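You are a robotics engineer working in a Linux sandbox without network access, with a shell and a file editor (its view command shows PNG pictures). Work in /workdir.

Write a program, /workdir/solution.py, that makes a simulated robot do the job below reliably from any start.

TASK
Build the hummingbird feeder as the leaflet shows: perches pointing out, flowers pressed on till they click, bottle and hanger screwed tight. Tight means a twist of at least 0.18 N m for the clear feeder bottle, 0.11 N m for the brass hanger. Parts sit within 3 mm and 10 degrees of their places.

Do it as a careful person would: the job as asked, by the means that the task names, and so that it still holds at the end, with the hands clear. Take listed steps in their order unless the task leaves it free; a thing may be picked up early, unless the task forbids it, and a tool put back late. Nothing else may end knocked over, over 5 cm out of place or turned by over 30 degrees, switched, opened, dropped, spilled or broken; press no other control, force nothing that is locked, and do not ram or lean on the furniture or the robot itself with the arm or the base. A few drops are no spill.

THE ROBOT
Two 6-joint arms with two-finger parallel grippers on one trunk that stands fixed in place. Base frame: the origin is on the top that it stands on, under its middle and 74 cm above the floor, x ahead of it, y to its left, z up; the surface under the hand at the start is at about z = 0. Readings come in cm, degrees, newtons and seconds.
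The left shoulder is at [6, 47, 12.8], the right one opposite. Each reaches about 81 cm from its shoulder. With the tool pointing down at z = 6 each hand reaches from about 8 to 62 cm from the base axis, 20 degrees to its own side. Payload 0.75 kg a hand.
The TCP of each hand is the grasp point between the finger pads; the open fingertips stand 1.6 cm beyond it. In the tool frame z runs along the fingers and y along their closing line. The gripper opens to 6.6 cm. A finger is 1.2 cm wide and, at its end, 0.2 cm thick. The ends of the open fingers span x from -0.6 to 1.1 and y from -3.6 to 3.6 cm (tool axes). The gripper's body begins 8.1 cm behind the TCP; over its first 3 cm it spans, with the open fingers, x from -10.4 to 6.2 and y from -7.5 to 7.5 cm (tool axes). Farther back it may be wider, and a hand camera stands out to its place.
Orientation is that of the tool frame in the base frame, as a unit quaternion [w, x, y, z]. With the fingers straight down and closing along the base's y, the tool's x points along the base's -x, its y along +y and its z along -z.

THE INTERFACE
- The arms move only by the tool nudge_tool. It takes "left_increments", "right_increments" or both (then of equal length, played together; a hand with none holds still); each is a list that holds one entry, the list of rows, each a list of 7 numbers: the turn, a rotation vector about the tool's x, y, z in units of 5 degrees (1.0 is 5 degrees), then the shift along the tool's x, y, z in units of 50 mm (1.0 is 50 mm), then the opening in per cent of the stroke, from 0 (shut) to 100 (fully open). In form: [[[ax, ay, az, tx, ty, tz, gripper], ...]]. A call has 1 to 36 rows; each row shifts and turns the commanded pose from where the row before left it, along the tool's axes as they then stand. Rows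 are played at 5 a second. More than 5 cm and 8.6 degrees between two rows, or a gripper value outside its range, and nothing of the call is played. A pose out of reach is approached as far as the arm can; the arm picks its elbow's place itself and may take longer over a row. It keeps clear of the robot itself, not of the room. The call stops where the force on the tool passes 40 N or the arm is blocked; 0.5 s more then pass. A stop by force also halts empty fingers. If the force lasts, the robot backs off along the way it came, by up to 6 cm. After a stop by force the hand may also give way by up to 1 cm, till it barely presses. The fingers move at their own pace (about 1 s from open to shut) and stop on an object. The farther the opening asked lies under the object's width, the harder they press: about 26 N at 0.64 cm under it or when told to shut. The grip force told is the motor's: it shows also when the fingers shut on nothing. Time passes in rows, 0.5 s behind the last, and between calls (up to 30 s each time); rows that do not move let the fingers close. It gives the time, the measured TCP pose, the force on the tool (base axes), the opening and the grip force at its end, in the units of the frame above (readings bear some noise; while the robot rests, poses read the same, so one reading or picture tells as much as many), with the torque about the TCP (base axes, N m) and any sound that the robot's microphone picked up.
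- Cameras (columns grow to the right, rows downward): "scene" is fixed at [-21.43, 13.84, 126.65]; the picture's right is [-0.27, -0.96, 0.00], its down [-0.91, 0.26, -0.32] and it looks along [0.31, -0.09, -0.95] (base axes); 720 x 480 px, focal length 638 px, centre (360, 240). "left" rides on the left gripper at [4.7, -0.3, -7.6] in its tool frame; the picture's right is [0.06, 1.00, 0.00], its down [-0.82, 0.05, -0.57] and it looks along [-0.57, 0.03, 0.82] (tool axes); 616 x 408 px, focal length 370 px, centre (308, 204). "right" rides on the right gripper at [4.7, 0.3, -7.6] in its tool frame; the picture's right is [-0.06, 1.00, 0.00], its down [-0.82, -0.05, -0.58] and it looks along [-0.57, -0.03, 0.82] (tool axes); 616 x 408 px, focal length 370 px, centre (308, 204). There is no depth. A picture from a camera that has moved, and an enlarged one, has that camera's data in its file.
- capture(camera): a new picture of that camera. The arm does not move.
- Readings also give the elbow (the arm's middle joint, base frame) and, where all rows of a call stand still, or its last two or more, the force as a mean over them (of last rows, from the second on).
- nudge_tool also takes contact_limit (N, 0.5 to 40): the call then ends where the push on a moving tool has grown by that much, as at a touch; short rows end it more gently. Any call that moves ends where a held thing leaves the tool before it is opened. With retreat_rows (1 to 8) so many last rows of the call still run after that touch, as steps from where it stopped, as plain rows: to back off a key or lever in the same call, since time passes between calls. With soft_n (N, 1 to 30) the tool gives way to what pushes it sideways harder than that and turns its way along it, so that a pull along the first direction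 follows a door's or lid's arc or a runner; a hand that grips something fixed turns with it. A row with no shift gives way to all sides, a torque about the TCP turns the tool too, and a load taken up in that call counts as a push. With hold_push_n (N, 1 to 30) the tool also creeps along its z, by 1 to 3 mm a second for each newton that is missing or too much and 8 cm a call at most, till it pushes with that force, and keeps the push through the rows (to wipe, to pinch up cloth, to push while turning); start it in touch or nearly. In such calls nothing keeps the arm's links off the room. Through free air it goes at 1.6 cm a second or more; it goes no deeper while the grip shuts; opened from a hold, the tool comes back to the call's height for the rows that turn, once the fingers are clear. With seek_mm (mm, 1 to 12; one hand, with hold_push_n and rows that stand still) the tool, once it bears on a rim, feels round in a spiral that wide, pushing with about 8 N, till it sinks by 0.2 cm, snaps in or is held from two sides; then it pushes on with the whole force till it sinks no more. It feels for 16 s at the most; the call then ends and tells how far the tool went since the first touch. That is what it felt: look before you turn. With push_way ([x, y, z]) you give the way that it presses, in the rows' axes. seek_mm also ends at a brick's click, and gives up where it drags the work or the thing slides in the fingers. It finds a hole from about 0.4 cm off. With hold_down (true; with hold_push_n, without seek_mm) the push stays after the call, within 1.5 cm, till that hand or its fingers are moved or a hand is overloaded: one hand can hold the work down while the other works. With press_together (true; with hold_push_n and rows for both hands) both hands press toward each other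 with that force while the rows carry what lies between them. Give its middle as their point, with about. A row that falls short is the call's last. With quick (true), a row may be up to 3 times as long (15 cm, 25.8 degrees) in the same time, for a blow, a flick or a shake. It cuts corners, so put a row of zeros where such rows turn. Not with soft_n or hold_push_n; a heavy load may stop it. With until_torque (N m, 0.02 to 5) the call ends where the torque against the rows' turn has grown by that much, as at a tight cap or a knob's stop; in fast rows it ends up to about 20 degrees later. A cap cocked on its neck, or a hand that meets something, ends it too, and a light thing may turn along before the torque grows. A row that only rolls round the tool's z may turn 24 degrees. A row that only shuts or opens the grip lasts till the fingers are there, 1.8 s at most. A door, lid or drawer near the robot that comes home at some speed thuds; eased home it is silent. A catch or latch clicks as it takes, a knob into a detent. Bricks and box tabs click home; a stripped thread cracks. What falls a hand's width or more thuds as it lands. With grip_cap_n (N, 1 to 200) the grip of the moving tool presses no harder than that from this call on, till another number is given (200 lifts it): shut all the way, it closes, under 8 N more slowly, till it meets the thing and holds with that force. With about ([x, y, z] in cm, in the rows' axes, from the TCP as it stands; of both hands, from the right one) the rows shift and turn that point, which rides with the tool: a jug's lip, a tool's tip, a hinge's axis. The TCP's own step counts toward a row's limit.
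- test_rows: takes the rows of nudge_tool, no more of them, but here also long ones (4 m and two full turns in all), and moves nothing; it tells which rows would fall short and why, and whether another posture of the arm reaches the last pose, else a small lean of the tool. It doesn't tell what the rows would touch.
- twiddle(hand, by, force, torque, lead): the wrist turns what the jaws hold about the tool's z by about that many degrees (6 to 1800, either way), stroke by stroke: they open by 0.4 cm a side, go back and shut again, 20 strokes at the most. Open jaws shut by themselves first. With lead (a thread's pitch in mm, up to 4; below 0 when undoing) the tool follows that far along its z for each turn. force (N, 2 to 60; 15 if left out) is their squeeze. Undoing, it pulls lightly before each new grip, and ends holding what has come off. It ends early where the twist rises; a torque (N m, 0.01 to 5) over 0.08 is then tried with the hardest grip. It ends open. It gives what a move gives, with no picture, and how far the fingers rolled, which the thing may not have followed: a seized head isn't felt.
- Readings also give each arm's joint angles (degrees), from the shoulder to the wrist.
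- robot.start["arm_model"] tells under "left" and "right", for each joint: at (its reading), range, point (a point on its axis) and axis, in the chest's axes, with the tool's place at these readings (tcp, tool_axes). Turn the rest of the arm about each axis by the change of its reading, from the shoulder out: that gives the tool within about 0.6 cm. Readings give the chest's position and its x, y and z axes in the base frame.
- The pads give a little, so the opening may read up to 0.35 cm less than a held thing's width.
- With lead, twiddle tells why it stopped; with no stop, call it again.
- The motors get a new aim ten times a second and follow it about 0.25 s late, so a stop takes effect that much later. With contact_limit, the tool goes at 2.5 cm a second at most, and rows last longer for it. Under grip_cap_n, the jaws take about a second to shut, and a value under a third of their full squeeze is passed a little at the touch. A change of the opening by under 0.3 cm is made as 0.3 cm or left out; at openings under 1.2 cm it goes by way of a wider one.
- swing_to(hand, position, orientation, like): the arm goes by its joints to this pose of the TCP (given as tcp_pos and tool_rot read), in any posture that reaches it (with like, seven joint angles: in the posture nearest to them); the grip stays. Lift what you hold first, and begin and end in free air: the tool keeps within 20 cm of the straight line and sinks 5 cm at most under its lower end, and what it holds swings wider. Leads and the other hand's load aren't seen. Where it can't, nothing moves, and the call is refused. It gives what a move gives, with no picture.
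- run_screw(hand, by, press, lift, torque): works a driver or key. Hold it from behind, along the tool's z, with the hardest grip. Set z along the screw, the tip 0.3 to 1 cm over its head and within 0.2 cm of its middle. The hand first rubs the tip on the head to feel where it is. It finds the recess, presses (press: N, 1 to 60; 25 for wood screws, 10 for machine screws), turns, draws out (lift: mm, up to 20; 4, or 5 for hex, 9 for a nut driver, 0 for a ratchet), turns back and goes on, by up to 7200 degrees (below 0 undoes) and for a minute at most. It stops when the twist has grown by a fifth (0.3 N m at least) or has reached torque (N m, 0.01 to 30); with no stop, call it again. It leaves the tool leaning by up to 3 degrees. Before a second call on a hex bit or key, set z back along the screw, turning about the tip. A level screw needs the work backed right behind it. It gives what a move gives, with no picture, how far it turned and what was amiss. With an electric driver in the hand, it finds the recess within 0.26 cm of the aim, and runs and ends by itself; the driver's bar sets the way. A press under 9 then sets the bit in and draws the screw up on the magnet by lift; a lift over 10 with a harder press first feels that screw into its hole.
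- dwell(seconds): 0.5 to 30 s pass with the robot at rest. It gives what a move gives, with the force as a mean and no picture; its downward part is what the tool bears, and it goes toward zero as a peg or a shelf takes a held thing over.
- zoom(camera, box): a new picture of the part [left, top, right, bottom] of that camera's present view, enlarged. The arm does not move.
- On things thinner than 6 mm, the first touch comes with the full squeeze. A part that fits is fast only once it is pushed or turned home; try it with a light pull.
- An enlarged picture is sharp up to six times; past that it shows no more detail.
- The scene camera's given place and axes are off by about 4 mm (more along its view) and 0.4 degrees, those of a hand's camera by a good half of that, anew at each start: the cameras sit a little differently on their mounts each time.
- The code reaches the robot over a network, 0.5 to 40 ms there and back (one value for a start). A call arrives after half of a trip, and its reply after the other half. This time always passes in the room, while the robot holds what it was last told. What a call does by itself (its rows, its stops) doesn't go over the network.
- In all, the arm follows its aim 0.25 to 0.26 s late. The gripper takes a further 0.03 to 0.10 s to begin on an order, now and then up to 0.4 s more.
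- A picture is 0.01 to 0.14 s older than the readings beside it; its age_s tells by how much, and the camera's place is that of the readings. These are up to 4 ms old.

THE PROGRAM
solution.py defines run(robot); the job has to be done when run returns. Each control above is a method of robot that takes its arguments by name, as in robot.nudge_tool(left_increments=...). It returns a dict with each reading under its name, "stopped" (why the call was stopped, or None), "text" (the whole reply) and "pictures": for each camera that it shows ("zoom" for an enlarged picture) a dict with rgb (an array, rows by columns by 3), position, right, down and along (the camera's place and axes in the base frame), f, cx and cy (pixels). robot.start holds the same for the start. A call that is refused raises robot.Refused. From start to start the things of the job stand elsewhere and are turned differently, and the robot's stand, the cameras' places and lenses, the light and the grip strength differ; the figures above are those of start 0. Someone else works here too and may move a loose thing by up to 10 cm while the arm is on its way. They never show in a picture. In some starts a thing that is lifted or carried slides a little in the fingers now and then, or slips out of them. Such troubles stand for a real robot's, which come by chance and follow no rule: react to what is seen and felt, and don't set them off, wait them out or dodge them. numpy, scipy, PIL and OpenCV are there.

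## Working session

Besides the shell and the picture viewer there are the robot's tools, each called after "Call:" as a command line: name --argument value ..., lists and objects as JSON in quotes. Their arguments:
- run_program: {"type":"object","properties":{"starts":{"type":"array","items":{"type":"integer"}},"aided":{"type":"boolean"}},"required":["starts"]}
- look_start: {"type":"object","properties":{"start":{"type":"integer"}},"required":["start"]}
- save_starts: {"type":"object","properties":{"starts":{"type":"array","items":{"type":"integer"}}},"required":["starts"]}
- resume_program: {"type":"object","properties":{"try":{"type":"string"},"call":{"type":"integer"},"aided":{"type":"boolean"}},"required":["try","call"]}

Start 0 reads:
time: 0.0
left_tcp_pos: [30.82, 32.45, 24.79]
left_tool_rot: [-0.005, 0.002, 1.0, 0.004]
left_ft_force: [-0.7, 0.0, 0.9]
left_moment: [0.02, -0.05, 0.03]
left_gripper_width: 6.6
left_grasp_force: 0.0
left_joint angles: [30.4, -13.0, 0.0, 100.3, -0.1, 93.5, 30.2]
left_elbow: [5.2, 47.48, 43.4]
right_tcp_pos: [39.53, -47.02, 20.36]
right_tool_rot: [-0.007, 0.001, 1.0, -0.001]
right_ft_force: [-0.3, 0.5, -0.1]
right_moment: [0.01, 0.05, -0.03]
right_gripper_width: 6.6
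right_grasp_force: 0.1
right_joint angles: [0.0, -3.8, 0.0, 99.2, -0.1, 85.5, 0.1]
right_elbow: [9.9, -47.0, 43.11]
chest position: [-0.01, 0.01, 12.79]
chest axes: [[1.0, 0.0, 0.0], [0.0, 1.0, 0.0], [0.0, 0.0, 1.0]]
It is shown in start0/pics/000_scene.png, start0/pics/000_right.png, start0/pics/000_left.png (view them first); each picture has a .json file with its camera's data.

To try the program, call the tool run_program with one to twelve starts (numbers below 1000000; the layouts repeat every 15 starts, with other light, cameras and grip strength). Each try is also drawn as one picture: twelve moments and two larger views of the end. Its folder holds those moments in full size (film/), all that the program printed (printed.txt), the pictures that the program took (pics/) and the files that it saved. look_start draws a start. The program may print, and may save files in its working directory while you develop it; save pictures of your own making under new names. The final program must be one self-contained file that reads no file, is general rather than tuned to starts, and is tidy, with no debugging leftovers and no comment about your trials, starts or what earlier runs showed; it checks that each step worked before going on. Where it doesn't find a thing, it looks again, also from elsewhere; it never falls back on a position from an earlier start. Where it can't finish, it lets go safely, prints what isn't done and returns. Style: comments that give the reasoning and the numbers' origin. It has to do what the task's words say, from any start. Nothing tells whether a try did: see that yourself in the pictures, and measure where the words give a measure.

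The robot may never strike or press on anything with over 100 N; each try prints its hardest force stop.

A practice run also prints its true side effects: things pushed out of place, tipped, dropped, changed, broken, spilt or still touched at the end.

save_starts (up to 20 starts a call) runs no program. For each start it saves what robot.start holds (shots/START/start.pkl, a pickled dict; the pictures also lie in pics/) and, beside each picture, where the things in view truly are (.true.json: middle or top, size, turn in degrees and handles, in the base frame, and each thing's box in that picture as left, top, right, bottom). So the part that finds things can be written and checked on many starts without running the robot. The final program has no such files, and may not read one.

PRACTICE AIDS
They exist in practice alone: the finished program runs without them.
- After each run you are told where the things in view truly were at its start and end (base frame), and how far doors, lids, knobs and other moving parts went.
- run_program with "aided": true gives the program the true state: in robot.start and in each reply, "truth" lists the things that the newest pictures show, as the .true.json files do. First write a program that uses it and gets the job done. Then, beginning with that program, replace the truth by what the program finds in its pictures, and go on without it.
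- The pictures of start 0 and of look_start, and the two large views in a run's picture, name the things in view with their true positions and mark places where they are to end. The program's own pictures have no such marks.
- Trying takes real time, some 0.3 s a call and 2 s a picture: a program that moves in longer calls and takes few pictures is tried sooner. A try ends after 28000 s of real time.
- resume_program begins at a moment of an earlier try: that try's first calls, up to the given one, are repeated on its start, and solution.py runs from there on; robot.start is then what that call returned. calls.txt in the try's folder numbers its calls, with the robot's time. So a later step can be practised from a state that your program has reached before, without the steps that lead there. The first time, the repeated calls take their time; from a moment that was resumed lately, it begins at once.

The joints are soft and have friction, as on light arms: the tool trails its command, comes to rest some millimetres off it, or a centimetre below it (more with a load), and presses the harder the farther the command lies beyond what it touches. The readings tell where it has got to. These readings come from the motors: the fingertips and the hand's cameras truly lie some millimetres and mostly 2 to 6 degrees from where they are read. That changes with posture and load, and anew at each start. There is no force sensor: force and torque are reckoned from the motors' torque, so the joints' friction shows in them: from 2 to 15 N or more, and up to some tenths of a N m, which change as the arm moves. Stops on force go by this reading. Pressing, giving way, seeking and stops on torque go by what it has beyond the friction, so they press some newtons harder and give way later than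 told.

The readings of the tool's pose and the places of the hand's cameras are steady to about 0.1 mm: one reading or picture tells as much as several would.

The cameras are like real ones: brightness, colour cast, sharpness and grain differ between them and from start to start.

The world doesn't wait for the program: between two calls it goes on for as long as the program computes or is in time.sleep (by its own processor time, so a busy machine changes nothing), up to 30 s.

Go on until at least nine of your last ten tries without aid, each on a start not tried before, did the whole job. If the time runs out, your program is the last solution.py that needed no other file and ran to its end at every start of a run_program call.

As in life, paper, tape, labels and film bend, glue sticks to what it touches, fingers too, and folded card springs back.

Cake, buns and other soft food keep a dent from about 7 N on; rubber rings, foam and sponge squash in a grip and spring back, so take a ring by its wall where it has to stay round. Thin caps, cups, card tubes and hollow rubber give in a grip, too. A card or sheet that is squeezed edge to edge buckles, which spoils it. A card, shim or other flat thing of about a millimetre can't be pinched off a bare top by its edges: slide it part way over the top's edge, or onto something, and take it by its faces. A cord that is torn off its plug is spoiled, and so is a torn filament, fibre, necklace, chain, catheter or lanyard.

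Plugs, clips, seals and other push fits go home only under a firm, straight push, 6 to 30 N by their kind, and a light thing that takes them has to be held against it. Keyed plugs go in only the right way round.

```bash
cd /workdir; ls -laR . | head -50; cat start0/pics/*.json; nproc; free -g; python3 -c "import numpy, scipy, cv2, PIL; print(numpy.__version__, scipy.__version__, cv2.__version__, PIL.__version__)"
```

```text
.:
total 16
drwxr-xr-x  4 agent agent 4096 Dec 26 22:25 .
drwxr-xr-x 22 root  root  4096 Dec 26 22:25 ..
drwxr-xr-x  2 agent agent 4096 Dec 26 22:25 pics
drwxr-xr-x  3 agent agent 4096 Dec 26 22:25 start0

./pics:
total 8
drwxr-xr-x 2 agent agent 4096 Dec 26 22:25 .
drwxr-xr-x 4 agent agent 4096 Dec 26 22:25 ..

./start0:
total 12
drwxr-xr-x 3 agent agent 4096 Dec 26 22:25 .
drwxr-xr-x 4 agent agent 4096 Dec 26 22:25 ..
drwxr-xr-x 2 agent agent 4096 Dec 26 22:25 pics

./start0/pics:
total 1044
drwxr-xr-x 2 agent agent   4096 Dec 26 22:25 .
drwxr-xr-x 3 agent agent   4096 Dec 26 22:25 ..
-rw-r--r-- 1 agent agent    193 Jan  1  1970 000_left.json
-rw-r--r-- 1 agent agent 272081 Jan  1  1970 000_left.png
-rw-r--r-- 1 agent agent    197 Jan  1  1970 000_right.json
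-rw-r--r-- 1 agent agent 244382 Jan  1  1970 000_right.png
-rw-r--r-- 1 agent agent    196 Jan  1  1970 000_scene.json
-rw-r--r-- 1 agent agent 525509 Jan  1  1970 000_scene.png
{"position": [26.21, 32.14, 32.42], "right": [-0.0581, 0.9983, 0.0088], "down": [0.8233, 0.043, 0.566], "along": [0.5646, 0.0401, -0.8243], "f": 370.4, "cx": 308.0, "cy": 204.0, "age_s": 0.102}{"position": [34.91, -46.73, 27.99], "right": [0.0597, 0.9982, -0.0027], "down": [0.8249, -0.0478, 0.5632], "along": [0.5621, -0.0359, -0.8263], "f": 370.4, "cx": 308.0, "cy": 204.0, "age_s": 0.11}{"position": [-21.43, 13.84, 126.65], "right": [-0.2706, -0.9627, 0.0], "down": [-0.9127, 0.2565, -0.318], "along": [0.3062, -0.086, -0.9481], "f": 637.8, "cx": 360.0, "cy": 240.0, "age_s": 0.113}2
               total        used        free      shared  buff/cache   available
Mem:               3           0           3           0           0           3
Swap:              0           0           0
2.3.5 1.16.1 4.12.0 12.3.0
```

View /workdir/start0/pics/000_scene.png

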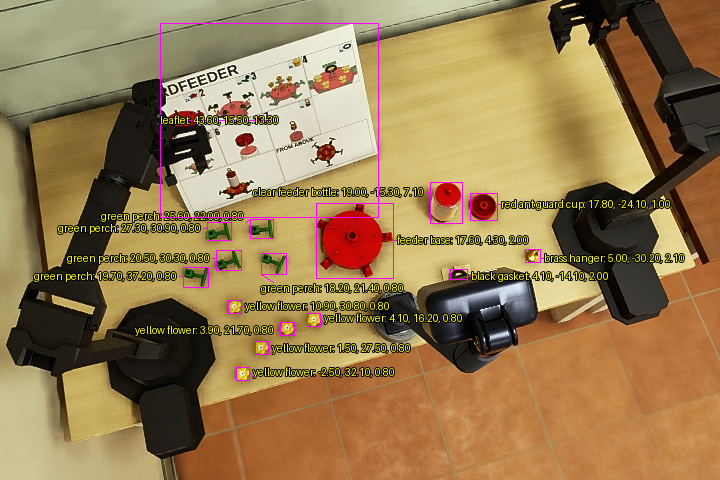

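View /workdir/start0/pics/000_right.png

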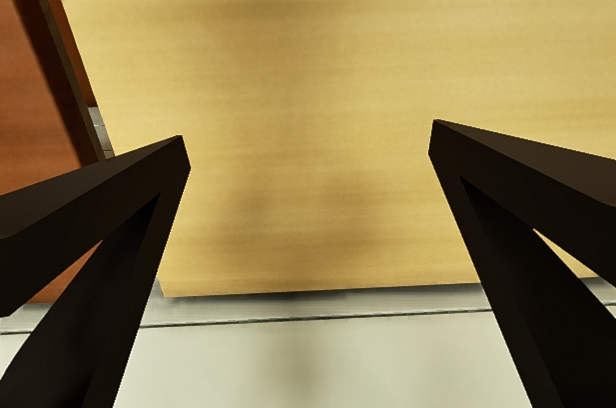

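View /workdir/start0/pics/000_left.png

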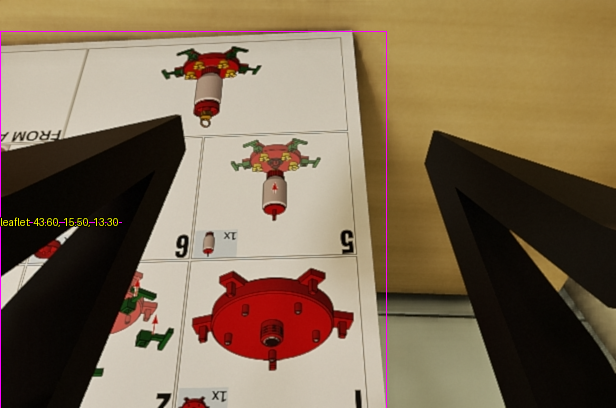

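Call:
save_starts --starts '[0,1,2,3,4,5,6,7,8,9,10,11,12,13,14]'

```text
shots/0: start.pkl, pics/000_scene.true.json, pics/000_right.true.json, pics/000_left.true.json
shots/1: start.pkl, pics/000_scene.true.json, pics/000_right.true.json, pics/000_left.true.json
shots/2: start.pkl, pics/000_scene.true.json, pics/000_right.true.json, pics/000_left.true.json
shots/3: start.pkl, pics/000_scene.true.json, pics/000_right.true.json, pics/000_left.true.json
shots/4: start.pkl, pics/000_scene.true.json, pics/000_right.true.json, pics/000_left.true.json
shots/5: start.pkl, pics/000_scene.true.json, pics/000_right.true.json, pics/000_left.true.json
shots/6: start.pkl, pics/000_scene.true.json, pics/000_right.true.json, pics/000_left.true.json
shots/7: start.pkl, pics/000_scene.true.json, pics/000_right.true.json, pics/000_left.true.json
shots/8: start.pkl, pics/000_scene.true.json, pics/000_right.true.json, pics/000_left.true.json
shots/9: start.pkl, pics/000_scene.true.json, pics/000_right.true.json, pics/000_left.true.json
shots/10: start.pkl, pics/000_scene.true.json, pics/000_right.true.json, pics/000_left.true.json
shots/11: start.pkl, pics/000_scene.true.json, pics/000_right.true.json, pics/000_left.true.json
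shots/12: start.pkl, pics/000_scene.true.json, pics/000_right.true.json, pics/000_left.true.json
shots/13: start.pkl, pics/000_scene.true.json, pics/000_right.true.json, pics/000_left.true.json
shots/14: start.pkl, pics/000_scene.true.json, pics/000_right.true.json, pics/000_left.true.json
```

```bash
cd /workdir; cat > solution.py <<'EOF'
import numpy as np, pickle
from PIL import Image
def run(robot):
    print({k:(v if k not in('pictures',) else list(v)) for k,v in robot.start.items()})
    r=robot.nudge_tool(left_increments=[[[0,0,0,0,0.8,0,100]]*7])
    print(r['text'])
    for b in ([160,20,400,220],[160,60,280,140],[250,30,370,110],[170,110,290,190],[260,100,380,180],[180,150,300,230],[300,195,420,285],[410,170,530,250],[430,230,550,310],[180,210,300,290],[220,290,340,380]):
        r=robot.zoom(camera='scene',box=b)
        print(r['text'], r['pictures']['zoom']['rgb'].shape,{k:v for k,v in r['pictures']['zoom'].items() if k!='rgb'})
EOF
```

```text
(no output)
```

Call:
run_program --starts '[0]' --aided true

```text
start 0: the program ran to its end; ended at 3 s after 12 calls; force stops 0; side effects: none; picture: runs/002_start0/film.png
truly, at the start (base frame, cm): feeder base middle [17.6, 4.3, 2.0], turned -81.0 degrees; green perch middle [18.2, 21.4, 0.8], turned -127.0 degrees; green perch middle [20.5, 30.3, 0.8], turned -82.0 degrees; green perch middle [19.7, 37.2, 0.8], turned -117.0 degrees; green perch middle [25.6, 22.0, 0.8], turned -97.0 degrees; green perch middle [27.3, 30.9, 0.8], turned -88.0 degrees; black gasket middle [4.1, -14.1, 2.0], turned -96.0 degrees; red ant guard cup middle [17.8, -24.1, 1.0], turned -79.0 degrees; yellow flower middle [4.1, 16.2, 0.8], turned -125.0 degrees; yellow flower middle [10.9, 30.8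, 0.8], turned -80.0 degrees; yellow flower middle [-2.5, 32.1, 0.8], turned -96.0 degrees; yellow flower middle [3.9, 21.7, 0.8], turned -123.0 degrees; yellow flower middle [1.5, 27.5, 0.8], turned -105.0 degrees; clear feeder bottle middle [19.0, -15.3, 7.1], turned -120.0 degrees; brass hanger middle [5.0, -30.2, 2.1], turned -73.0 degrees; leaflet middle [43.6, 15.5, 13.3], turned -85.0 degrees
truly, at the end (base frame, cm): feeder base middle [17.6, 4.3, 2.0], turned -81.0 degrees; green perch middle [18.2, 21.4, 0.8], turned -127.0 degrees; green perch middle [20.5, 30.3, 0.8], turned -82.0 degrees; green perch middle [19.7, 37.2, 0.8], turned -117.0 degrees; green perch middle [25.6, 22.0, 0.8], turned -97.0 degrees; green perch middle [27.3, 30.9, 0.8], turned -88.0 degrees; black gasket middle [4.1, -14.1, 2.0], turned -96.0 degrees; red ant guard cup middle [17.8, -24.1, 1.0], turned -79.0 degrees; yellow flower middle [4.1, 16.2, 0.8], turned -125.0 degrees; yellow flower middle [10.9, 30.8, 0.8], turned -80.0 degrees; yellow flower middle [-2.5, 32.1, 0.8], turned -96.0 degrees; yellow flower middle [3.9, 21.7, 0.8], turned -123.0 degrees; yellow flower middle [1.5, 27.5, 0.8], turned -105.0 degrees; clear feeder bottle middle [19.0, -15.3, 7.1], turned -120.0 degrees; brass hanger middle [5.0, -30.2, 2.1], turned -73.0 degrees
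ray([-0.9127,  0.2565, -0.318 ]), 'along': array([ 0.3062, -0.086 , -0.9481]), 'f': 3826.5, 'cx': 660.0, 'cy': 1260.0, 'age_s': 0.108}
6.00 times; it has an f, cx and cy of its own (480, 720, 3) {'position': array([-21.43,  13.84, 126.65]), 'right': array([-0.2706, -0.9627,  0.    ]), 'down': array([-0.9127,  0.2565, -0.318 ]), 'along': array([ 0.3062, -0.086 , -0.9481]), 'f': 3826.5, 'cx': 1140.0, 'cy': 780.0, 'age_s': 0.115}
6.00 times; it has an f, cx and cy of its own (480, 720, 3) {'position': array([-21.43,  13.84, 126.65]), 'right': array([-0.2706, -0.9627,  0.    ]), 'down': array([-0.9127,  0.2565, -0.318 ]), 'along': array([ 0.3062, -0.086 , -0.9481]), 'f': 3826.5, 'cx': 600.0, 'cy': 840.0, 'age_s': 0.122}
6.00 times; it has an f, cx and cy of its own (480, 720, 3) {'position': array([-21.43,  13.84, 126.65]), 'right': array([-0.2706, -0.9627,  0.    ]), 'down': array([-0.9127,  0.2565, -0.318 ]), 'along': array([ 0.3062, -0.086 , -0.9481]), 'f': 3826.5, 'cx': 1080.0, 'cy': 540.0, 'age_s': 0.118}
5.33 times; it has an f, cx and cy of its own (480, 720, 3) {'position': array([-21.43,  13.84, 126.65]), 'right': array([-0.2706, -0.9627,  0.    ]), 'down': array([-0.9127,  0.2565, -0.318 ]), 'along': array([ 0.3062, -0.086 , -0.9481]), 'f': 3401.4, 'cx': 360.0, 'cy': 240.0, 'age_s': 0.115}
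6.00 times; it has an f, cx and cy of its own (480, 720, 3) {'position': array([-21.43,  13.84, 126.65]), 'right': array([-0.2706, -0.9627,  0.    ]), 'down': array([-0.9127,  0.2565, -0.318 ]), 'along': array([ 0.3062, -0.086 , -0.9481]), 'f': 3826.5, 'cx': -300.0, 'cy': 420.0, 'age_s': 0.122}
6.00 times; it has an f, cx and cy of its own (480, 720, 3) {'position': array([-21.43,  13.84, 126.65]), 'right': array([-0.2706, -0.9627,  0.    ]), 'down': array([-0.9127,  0.2565, -0.318 ]), 'along': array([ 0.3062, -0.086 , -0.9481]), 'f': 3826.5, 'cx': -420.0, 'cy': 60.0, 'age_s': 0.095}
6.00 times; it has an f, cx and cy of its own (480, 720, 3) {'position': array([-21.43,  13.84, 126.65]), 'right': array([-0.2706, -0.9627,  0.    ]), 'down': array([-0.9127,  0.2565, -0.318 ]), 'along': array([ 0.3062, -0.086 , -0.9481]), 'f': 3826.5, 'cx': 1080.0, 'cy': 180.0, 'age_s': 0.115}
5.33 times; it has an f, cx and cy of its own (480, 720, 3) {'position': array([-21.43,  13.84, 126.65]), 'right': array([-0.2706, -0.9627,  0.    ]), 'down': array([-0.9127,  0.2565, -0.318 ]), 'along': array([ 0.3062, -0.086 , -0.9481]), 'f': 3401.4, 'cx': 786.7, 'cy': -266.7, 'age_s': 0.122}
```

```bash
cd /workdir; ls -R runs/002_start0; head -c 9000 runs/002_start0/printed.txt; cat runs/002_start0/calls.txt; echo; cat shots/0/pics/000_scene.true.json
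```

```text
runs/002_start0:
calls.txt
film
film.png
pics
printed.txt
solution.py

runs/002_start0/film:
00_0s.png
01_0s.png
02_0s.png
03_0s.png
04_0s.png
05_0s.png
06_3s.png
07_3s.png
08_3s.png
09_3s.png
10_3s.png
11_3s.png

runs/002_start0/pics:
000_left.json
000_left.png
000_right.json
000_right.png
000_scene.json
000_scene.png
002_zoom.json
002_zoom.png
003_zoom.json
003_zoom.png
004_zoom.json
004_zoom.png
005_zoom.json
005_zoom.png
006_zoom.json
006_zoom.png
007_zoom.json
007_zoom.png
008_zoom.json
008_zoom.png
009_zoom.json
009_zoom.png
010_zoom.json
010_zoom.png
011_zoom.json
011_zoom.png
012_zoom.json
012_zoom.png
{'stopped': None, 'text': 'time: 0.0\nleft_tcp_pos: [30.82, 32.45, 24.79]\nleft_tool_rot: [-0.005, 0.002, 1.0, 0.004]\nleft_ft_force: [-0.7, 0.0, 0.9]\nleft_moment: [0.02, -0.05, 0.03]\nleft_gripper_width: 6.6\nleft_grasp_force: 0.0\nleft_joint angles: [30.4, -13.0, 0.0, 100.3, -0.1, 93.5, 30.2]\nleft_elbow: [5.2, 47.48, 43.4]\nright_tcp_pos: [39.53, -47.02, 20.36]\nright_tool_rot: [-0.007, 0.001, 1.0, -0.001]\nright_ft_force: [-0.3, 0.5, -0.1]\nright_moment: [0.01, 0.05, -0.03]\nright_gripper_width: 6.6\nright_grasp_force: 0.1\nright_joint angles: [0.0, -3.8, 0.0, 99.2, -0.1, 85.5, 0.1]\nright_elbow: [9.9, -47.0, 43.11]\nchest position: [-0.01, 0.01, 12.79]\nchest axes: [[1.0, 0.0, 0.0], [0.0, 1.0, 0.0], [0.0, 0.0, 1.0]]', 'time': 0.0, 'left_tcp_pos': [30.82, 32.45, 24.79], 'left_tool_rot': [-0.005, 0.002, 1.0, 0.004], 'left_ft_force': [-0.7, 0.0, 0.9], 'left_moment': [0.02, -0.05, 0.03], 'left_gripper_width': 6.6, 'left_grasp_force': 0.0, 'left_joint angles': [30.4, -13.0, 0.0, 100.3, -0.1, 93.5, 30.2], 'left_elbow': [5.2, 47.48, 43.4], 'right_tcp_pos': [39.53, -47.02, 20.36], 'right_tool_rot': [-0.007, 0.001, 1.0, -0.001], 'right_ft_force': [-0.3, 0.5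, -0.1], 'right_moment': [0.01, 0.05, -0.03], 'right_gripper_width': 6.6, 'right_grasp_force': 0.1, 'right_joint angles': [0.0, -3.8, 0.0, 99.2, -0.1, 85.5, 0.1], 'right_elbow': [9.9, -47.0, 43.11], 'chest position': [-0.01, 0.01, 12.79], 'chest axes': [[1.0, 0.0, 0.0], [0.0, 1.0, 0.0], [0.0, 0.0, 1.0]], 'truth': [{'name': 'feeder base', 'centre': [17.6, 4.3, 2.0], 'size': [16.3, 15.5, 4.0], 'yaw': -81.0, 'tilt': 0, 'foot_top_z': [0.0, 4.0]}, {'name': 'green perch', 'centre': [18.2, 21.4, 0.8], 'size': [4.3, 4.2, 1.6], 'yaw': -127.0, 'tilt': 0, 'foot_top_z': [0.0, 1.6]}, {'name': 'green perch', 'centre': [20.5, 30.3, 0.8], 'size': [4.3, 4.2, 1.6], 'yaw': -82.0, 'tilt': 0, 'foot_top_z': [0.0, 1.6]}, {'name': 'green perch', 'centre': [19.7, 37.2, 0.8], 'size': [4.3, 4.2, 1.6], 'yaw': -117.0, 'tilt': 0, 'foot_top_z': [0.0, 1.6]}, {'name': 'green perch', 'centre': [25.6, 22.0, 0.8], 'size': [4.3, 4.2, 1.6], 'yaw': -97.0, 'tilt': 0, 'foot_top_z': [0.0, 1.6]}, {'name': 'green perch', 'centre': [27.3, 30.9, 0.8], 'size': [4.3, 4.2, 1.6], 'yaw': -88.0, 'tilt': 0, 'foot_top_z': [0.0, 1.6]}, {'name': 'black gasket', 'centre': [4.1, -14.1, 2.0], 'size': [3.8, 3.8, 0.4], 'yaw': -96.0, 'tilt': 0, 'foot_top_z': [1.8, 2.2]}, {'name': 'red ant guard cup', 'centre': [17.8, -24.1, 1.0], 'size': [5.4, 5.4, 2.0], 'yaw': -79.0, 'tilt': 0, 'foot_top_z': [0.0, 2.0]}, {'name': 'yellow flower', 'centre': [4.1, 16.2, 0.8], 'size': [2.6, 2.6, 1.6], 'yaw': -125.0, 'tilt': 0, 'foot_top_z': [0.0, 1.6]}, {'name': 'yellow flower', 'centre': [10.9, 30.8, 0.8], 'size': [2.6, 2.6, 1.6], 'yaw': -80.0, 'tilt': 0, 'foot_top_z': [0.0, 1.6]}, {'name': 'yellow flower', 'centre': [-2.5, 32.1, 0.8], 'size': [2.6, 2.6, 1.6], 'yaw': -96.0, 'tilt': 0, 'foot_top_z': [0.0, 1.6]}, {'name': 'yellow flower', 'centre': [3.9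, 21.7, 0.8], 'size': [2.6, 2.6, 1.6], 'yaw': -123.0, 'tilt': 0, 'foot_top_z': [0.0, 1.6]}, {'name': 'yellow flower', 'centre': [1.5, 27.5, 0.8], 'size': [2.6, 2.6, 1.6], 'yaw': -105.0, 'tilt': 0, 'foot_top_z': [0.0, 1.6]}, {'name': 'clear feeder bottle', 'centre': [19.0, -15.3, 7.1], 'size': [5.6, 5.6, 14.2], 'yaw': -120.0, 'tilt': 0, 'foot_top_z': [0.0, 14.2]}, {'name': 'brass hanger', 'centre': [5.0, -30.2, 2.1], 'size': [2.8, 2.4, 4.2], 'yaw': -73.0, 'tilt': 0, 'foot_top_z': [0.0, 4.2]}, {'name': 'leaflet', 'centre': [43.6, 15.5, 13.3], 'size': [42.0, 19.3, 26.5], 'yaw': -85.0, 'tilt': 0, 'foot_top_z': [0.0, 26.5]}], 'pictures': ['scene', 'right', 'left'], 'arm_model': {'left': {'at': [30.42, -13.0, 0.0, 100.31, -0.06, 93.47, 30.21], 'range': [[-175.0, 175.0], [-104.0, 70.0], [0.0, 0.0], [2.0, 178.0], [-175.0, 175.0], [-105.0, 126.0], [-175.0, 175.0]], 'point': [[6.0, 47.0, -4.8], [6.0, 47.0, 0.0], [6.0, 47.0, 0.0], [5.18, 47.48, 30.57], [22.41, 37.36, 31.51], [31.03, 32.3, 31.98], [30.91, 32.39, 21.51]], 'axis': [[0.0, 0.0, -1.0], [0.5064, 0.8623, 0.0], [0.0, 0.0, 0.0], [0.5064, 0.8623, 0.0], [-0.8614, 0.5058, -0.0469], [0.5064, 0.8623, 0.0011], [0.0112, -0.0079, 0.9999]], 'slides': [False, False, False, False, False, False, False], 'tcp': [30.81, 32.46, 12.01], 'tool_axes': [[-0.9999, 0.0029, 0.0105], [0.003, 1.0, 0.0079], [-0.0104, 0.0079, -0.9999]]}, 'right': {'at': [0.02, -3.81, 0.0, 99.17, -0.13, 85.45, 0.06], 'range': [[-175.0, 175.0], [-104.0, 70.0], [0.0, 0.0], [2.0, 178.0], [-175.0, 175.0], [-105.0, 126.0], [-175.0, 175.0]], 'point': [[6.0, -47.0, -4.8], [6.0, -47.0, 0.0], [6.0, -47.0, 0.0], [9.95, -47.0, 30.33], [29.86, -46.99, 28.46], [39.82, -46.99, 27.53], [39.67, -47.01, 17.05]], 'axis': [[0.0, 0.0, 1.0], [-0.0003, 1.0, 0.0], [0.0, 0.0, 0.0], [-0.0003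, 1.0, 0.0], [0.9956, 0.0003, -0.0935], [-0.0005, 1.0, -0.0022], [-0.0143, -0.0022, -0.9999]], 'slides': [False, False, False, False, False, False, False], 'tcp': [39.54, -47.03, 7.56], 'tool_axes': [[-0.9999, 0.0014, 0.0135], [0.0014, 1.0, -0.0022], [-0.0135, -0.0022, -0.9999]]}}}
time: 2.2
left_tcp_pos: [30.58, 60.25, 25.05]
left_tool_rot: [-0.006, 0.001, 1.0, -0.003]
left_ft_force: [-5.7, -4.4, -5.4]
left_moment: [0.09, -0.14, -0.01]
left_gripper_width: 6.6
left_grasp_force: 0.1
left_joint angles: [-28.3, -14.5, 0.0, 101.3, -0.1, 94.0, -28.5]
left_elbow: [4.5, 46.19, 43.28]
right_tcp_pos: [39.53, -47.02, 20.35]
right_tool_rot: [-0.007, 0.001, 1.0, -0.001]
right_ft_force: [3.1, 0.5, 2.1]
right_moment: [-0.05, 0.27, -0.01]
right_gripper_width: 6.6
right_grasp_force: 0.1
right_joint angles: [0.0, -3.8, 0.0, 99.2, -0.1, 85.4, 0.0]
right_elbow: [9.9, -47.0, 43.11]
left joints allow a turn about the tool's z of: [140.0, -200.0]
chest position: [-0.01, 0.01, 12.79]
chest axes: [[1.0, 0.0, 0.0], [0.0, 1.0, 0.0], [0.0, 0.0, 1.0]]
2.40 times; it has an f, cx and cy of its own (480, 720, 3) {'position': array([-21.43,  13.84, 126.65]), 'right': array([-0.2706, -0.9627,  0.    ]), 'down': array([-0.9127,  0.2565, -0.318 ]), 'along': array([ 0.3062, -0.086 , -0.9481]), 'f': 1530.6, 'cx': 552.0, 'cy': 528.0, 'age_s': 0.095}
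6.00 times; it has an f, cx and cy of its own (480, 720, 3) {'position': array([-21.43,  13.84, 126.65]), 'right': array([-0.2706, -0.9627,  0.    ]), 'down': array([-0.9127,  0.2565, -0.318 ]), 'along': array([ 0.3062, -0.086 , -0.9481]), 'f': 3826.5, 'cx': 1200.0, 'cy': 1080.0, 'age_s': 0.101}
6.00 times; it has an f, cx and cy of its own (480, 720, 3) {'position': array([-21.43,  13.84, 126.65]), 'right': array([-0.2706, -0.9627,  0.    ]), 'down': array([-0.9127,  0.2565, -0.318 ]), 'along': array([ 0.3062, -0.086 , -0.9481]), 'f': 3826.5, 'cx': 660.0, 'cy': 1260.0, 'age_s': 0.108}
6.00 times; it has an f, cx and cy of its own (480, 720, 3) {'position': array([-21.43,  13.84, 126.65]), 'right': array([-0.2706, -0.9627,  0.    ]), 'down': array([-0.9127,  0.2565, -0.318 ]), 'along': array([ 0.3062, -0.086 , -0.9481]), 'f': 3826.5, 'cx': 1140.0, 'cy': 780.0, 'age_s': 0.115}
6.00 times; it has an f, cx and cy of its own (480, 720, 3) {'position': array([-21.43,  13.84, 126.65]), 'right': array([-0.2706, -0.9627,  0.    ]), 'down': array([-0.9127,  0.2565, -0.318 ]), 'along': array([ 0.3062, -0.086 , -0.9481]), 'f': 3826.5, 'cx': 600.0, 'cy': 840.0, 'age_s': 0.122}
6.00 times; it has an f, cx and cy of its own (480, 720, 3) {'position': array([-21.43,  13.84, 126.65]), 'right': array([-0.2706, -0.9627,  0.    ]), 'down': array([-0.9127,  0.2565, -0.318 ]), 'along': array([ 0.3062, -0.086 , -0.9481]), 'f': 3826.5, 'cx': 1080.0, 'cy': 540.0, 'age_s': 0.118}
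5.33 times; it has an f, cx and cy of its own (480, 720, 3) {'position': array([-21.43,  13.84, 126.65]), 'right': array([-0.2706, -0.9627,  0.    ]), 'down': array([-0.9127,  0.2565, -0.318 ]), 'along': array([ 0.3062, -0.086 , -0.9481]), 'f': 3401.4, 'cx': 360.0, 'cy': 240.0, 'age_s': 0.115}
6.00 times; it has an f, cx and cy of its own (480, 720, 3) {'position': array([-21.43,  13.84, 126.65]), 'right': array([-0.2706, -0.9627,  0.    ]), 'down': array([-0.9127,  0.2565, -0.318 ]), 'along': array([ 0.3062, -0.086 , -0.9481]), 'f': 3826.5, 'cx': -300.0, 'cy': 420.0, 'age_s': 0.122}
6.00 times; it has an f, cx and cy of its own (480, 720, 3) {'position': array([-21.43,  13.84, 126.65]), 'right': array([-0.2706, -0.9627,  0.    ]), 'down': array([-0.9127,  0.2565, -0.318 ]), 'along': array([ 0.3062, -0.086 , -0.9481]), 'f': 3826.5, 'cx': -420.0, 'cy': 60.0, 'age_s': 0.095}
6.00 times; it has an f, cx and cy of its own (480, 720, 3) {'position': array([-21.43,  13.84, 126.65]), 'right': array([-0.2706, -0.9627,  0.    ]), 'down': array([-0.9127,  0.2565, -0.318 ]), 'along': array([ 0.3062, -0.086 , -0.9481]), 'f': 3826.5, 'cx': 1080.0, 'cy': 180.0, 'age_s': 0.115}
5.33 times; it has an f, cx and cy of its own (480, 720, 3) {'position': array([-21.43,  13.84, 126.65]), 'right': array([-0.2706, -0.9627,  0.    ]), 'down': array([-0.9127,  0.2565, -0.318 ]), 'along': array([ 0.3062, -0.086 ,1 2.2 s nudge_tool
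2 2.2 s zoom
3 2.2 s zoom
4 2.3 s zoom
5 2.3 s zoom
6 2.3 s zoom
7 2.4 s zoom
8 2.4 s zoom
9 2.4 s zoom
10 2.5 s zoom
11 2.5 s zoom
12 2.5 s zoom

{"time_s": 0.0, "things": [{"name": "feeder base", "centre": [17.6, 4.3, 2.0], "size": [16.3, 15.5, 4.0], "yaw": -81.0, "tilt": 0, "foot_top_z": [0.0, 4.0], "box": [316, 203, 393, 278]}, {"name": "green perch", "centre": [18.2, 21.4, 0.8], "size": [4.3, 4.2, 1.6], "yaw": -127.0, "tilt": 0, "foot_top_z": [0.0, 1.6], "box": [261, 253, 286, 274]}, {"name": "green perch", "centre": [20.5, 30.3, 0.8], "size": [4.3, 4.2, 1.6], "yaw": -82.0, "tilt": 0, "foot_top_z": [0.0, 1.6], "box": [216, 250, 241, 270]}, {"name": "green perch", "centre": [19.7, 37.2, 0.8], "size": [4.3, 4.2, 1.6], "yaw": -117.0, "tilt": 0, "foot_top_z": [0.0, 1.6], "box": [183, 267, 208, 287]}, {"name": "green perch", "centre": [25.6, 22.0, 0.8], "size": [4.3, 4.2, 1.6], "yaw": -97.0, "tilt": 0, "foot_top_z": [0.0, 1.6], "box": [250, 219, 273, 238]}, {"name": "green perch", "centre": [27.3, 30.9, 0.8], "size": [4.3, 4.2, 1.6], "yaw": -88.0, "tilt": 0, "foot_top_z": [0.0, 1.6], "box": [207, 222, 231, 240]}, {"name": "black gasket", "centre": [4.1, -14.1, 2.0], "size": [3.8, 3.8, 0.4], "yaw": -96.0, "tilt": 0, "foot_top_z": [1.8, 2.2], "box": [450, 269, 467, 279]}, {"name": "red ant guard cup", "centre": [17.8, -24.1, 1.0], "size": [5.4, 5.4, 2.0], "yaw": -79.0, "tilt": 0, "foot_top_z": [0.0, 2.0], "box": [470, 193, 497, 220]}, {"name": "yellow flower", "centre": [4.1, 16.2, 0.8], "size": [2.6, 2.6, 1.6], "yaw": -125.0, "tilt": 0, "foot_top_z": [0.0, 1.6], "box": [307, 313, 320, 326]}, {"name": "yellow flower", "centre": [10.9, 30.8, 0.8], "size": [2.6, 2.6, 1.6], "yaw": -80.0, "tilt": 0, "foot_top_z": [0.0, 1.6], "box": [228, 300, 241, 313]}, {"name": "yellow flower",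 "centre": [-2.5, 32.1, 0.8], "size": [2.6, 2.6, 1.6], "yaw": -96.0, "tilt": 0, "foot_top_z": [0.0, 1.6], "box": [236, 367, 249, 380]}, {"name": "yellow flower", "centre": [3.9, 21.7, 0.8], "size": [2.6, 2.6, 1.6], "yaw": -123.0, "tilt": 0, "foot_top_z": [0.0, 1.6], "box": [280, 322, 294, 335]}, {"name": "yellow flower", "centre": [1.5, 27.5, 0.8], "size": [2.6, 2.6, 1.6], "yaw": -105.0, "tilt": 0, "foot_top_z": [0.0, 1.6], "box": [255, 341, 268, 354]}, {"name": "clear feeder bottle", "centre": [19.0, -15.3, 7.1], "size": [5.6, 5.6, 14.2], "yaw": -120.0, "tilt": 0, "foot_top_z": [0.0, 14.2], "box": [430, 182, 462, 223]}, {"name": "brass hanger", "centre": [5.0, -30.2, 2.1], "size": [2.8, 2.4, 4.2], "yaw": -73.0, "tilt": 0, "foot_top_z": [0.0, 4.2], "box": [525, 249, 540, 262]}, {"name": "leaflet", "centre": [43.6, 15.5, 13.3], "size": [42.0, 19.3, 26.5], "yaw": -85.0, "tilt": 0, "foot_top_z": [0.0, 26.5], "box": [160, 23, 378, 217]}]}
```

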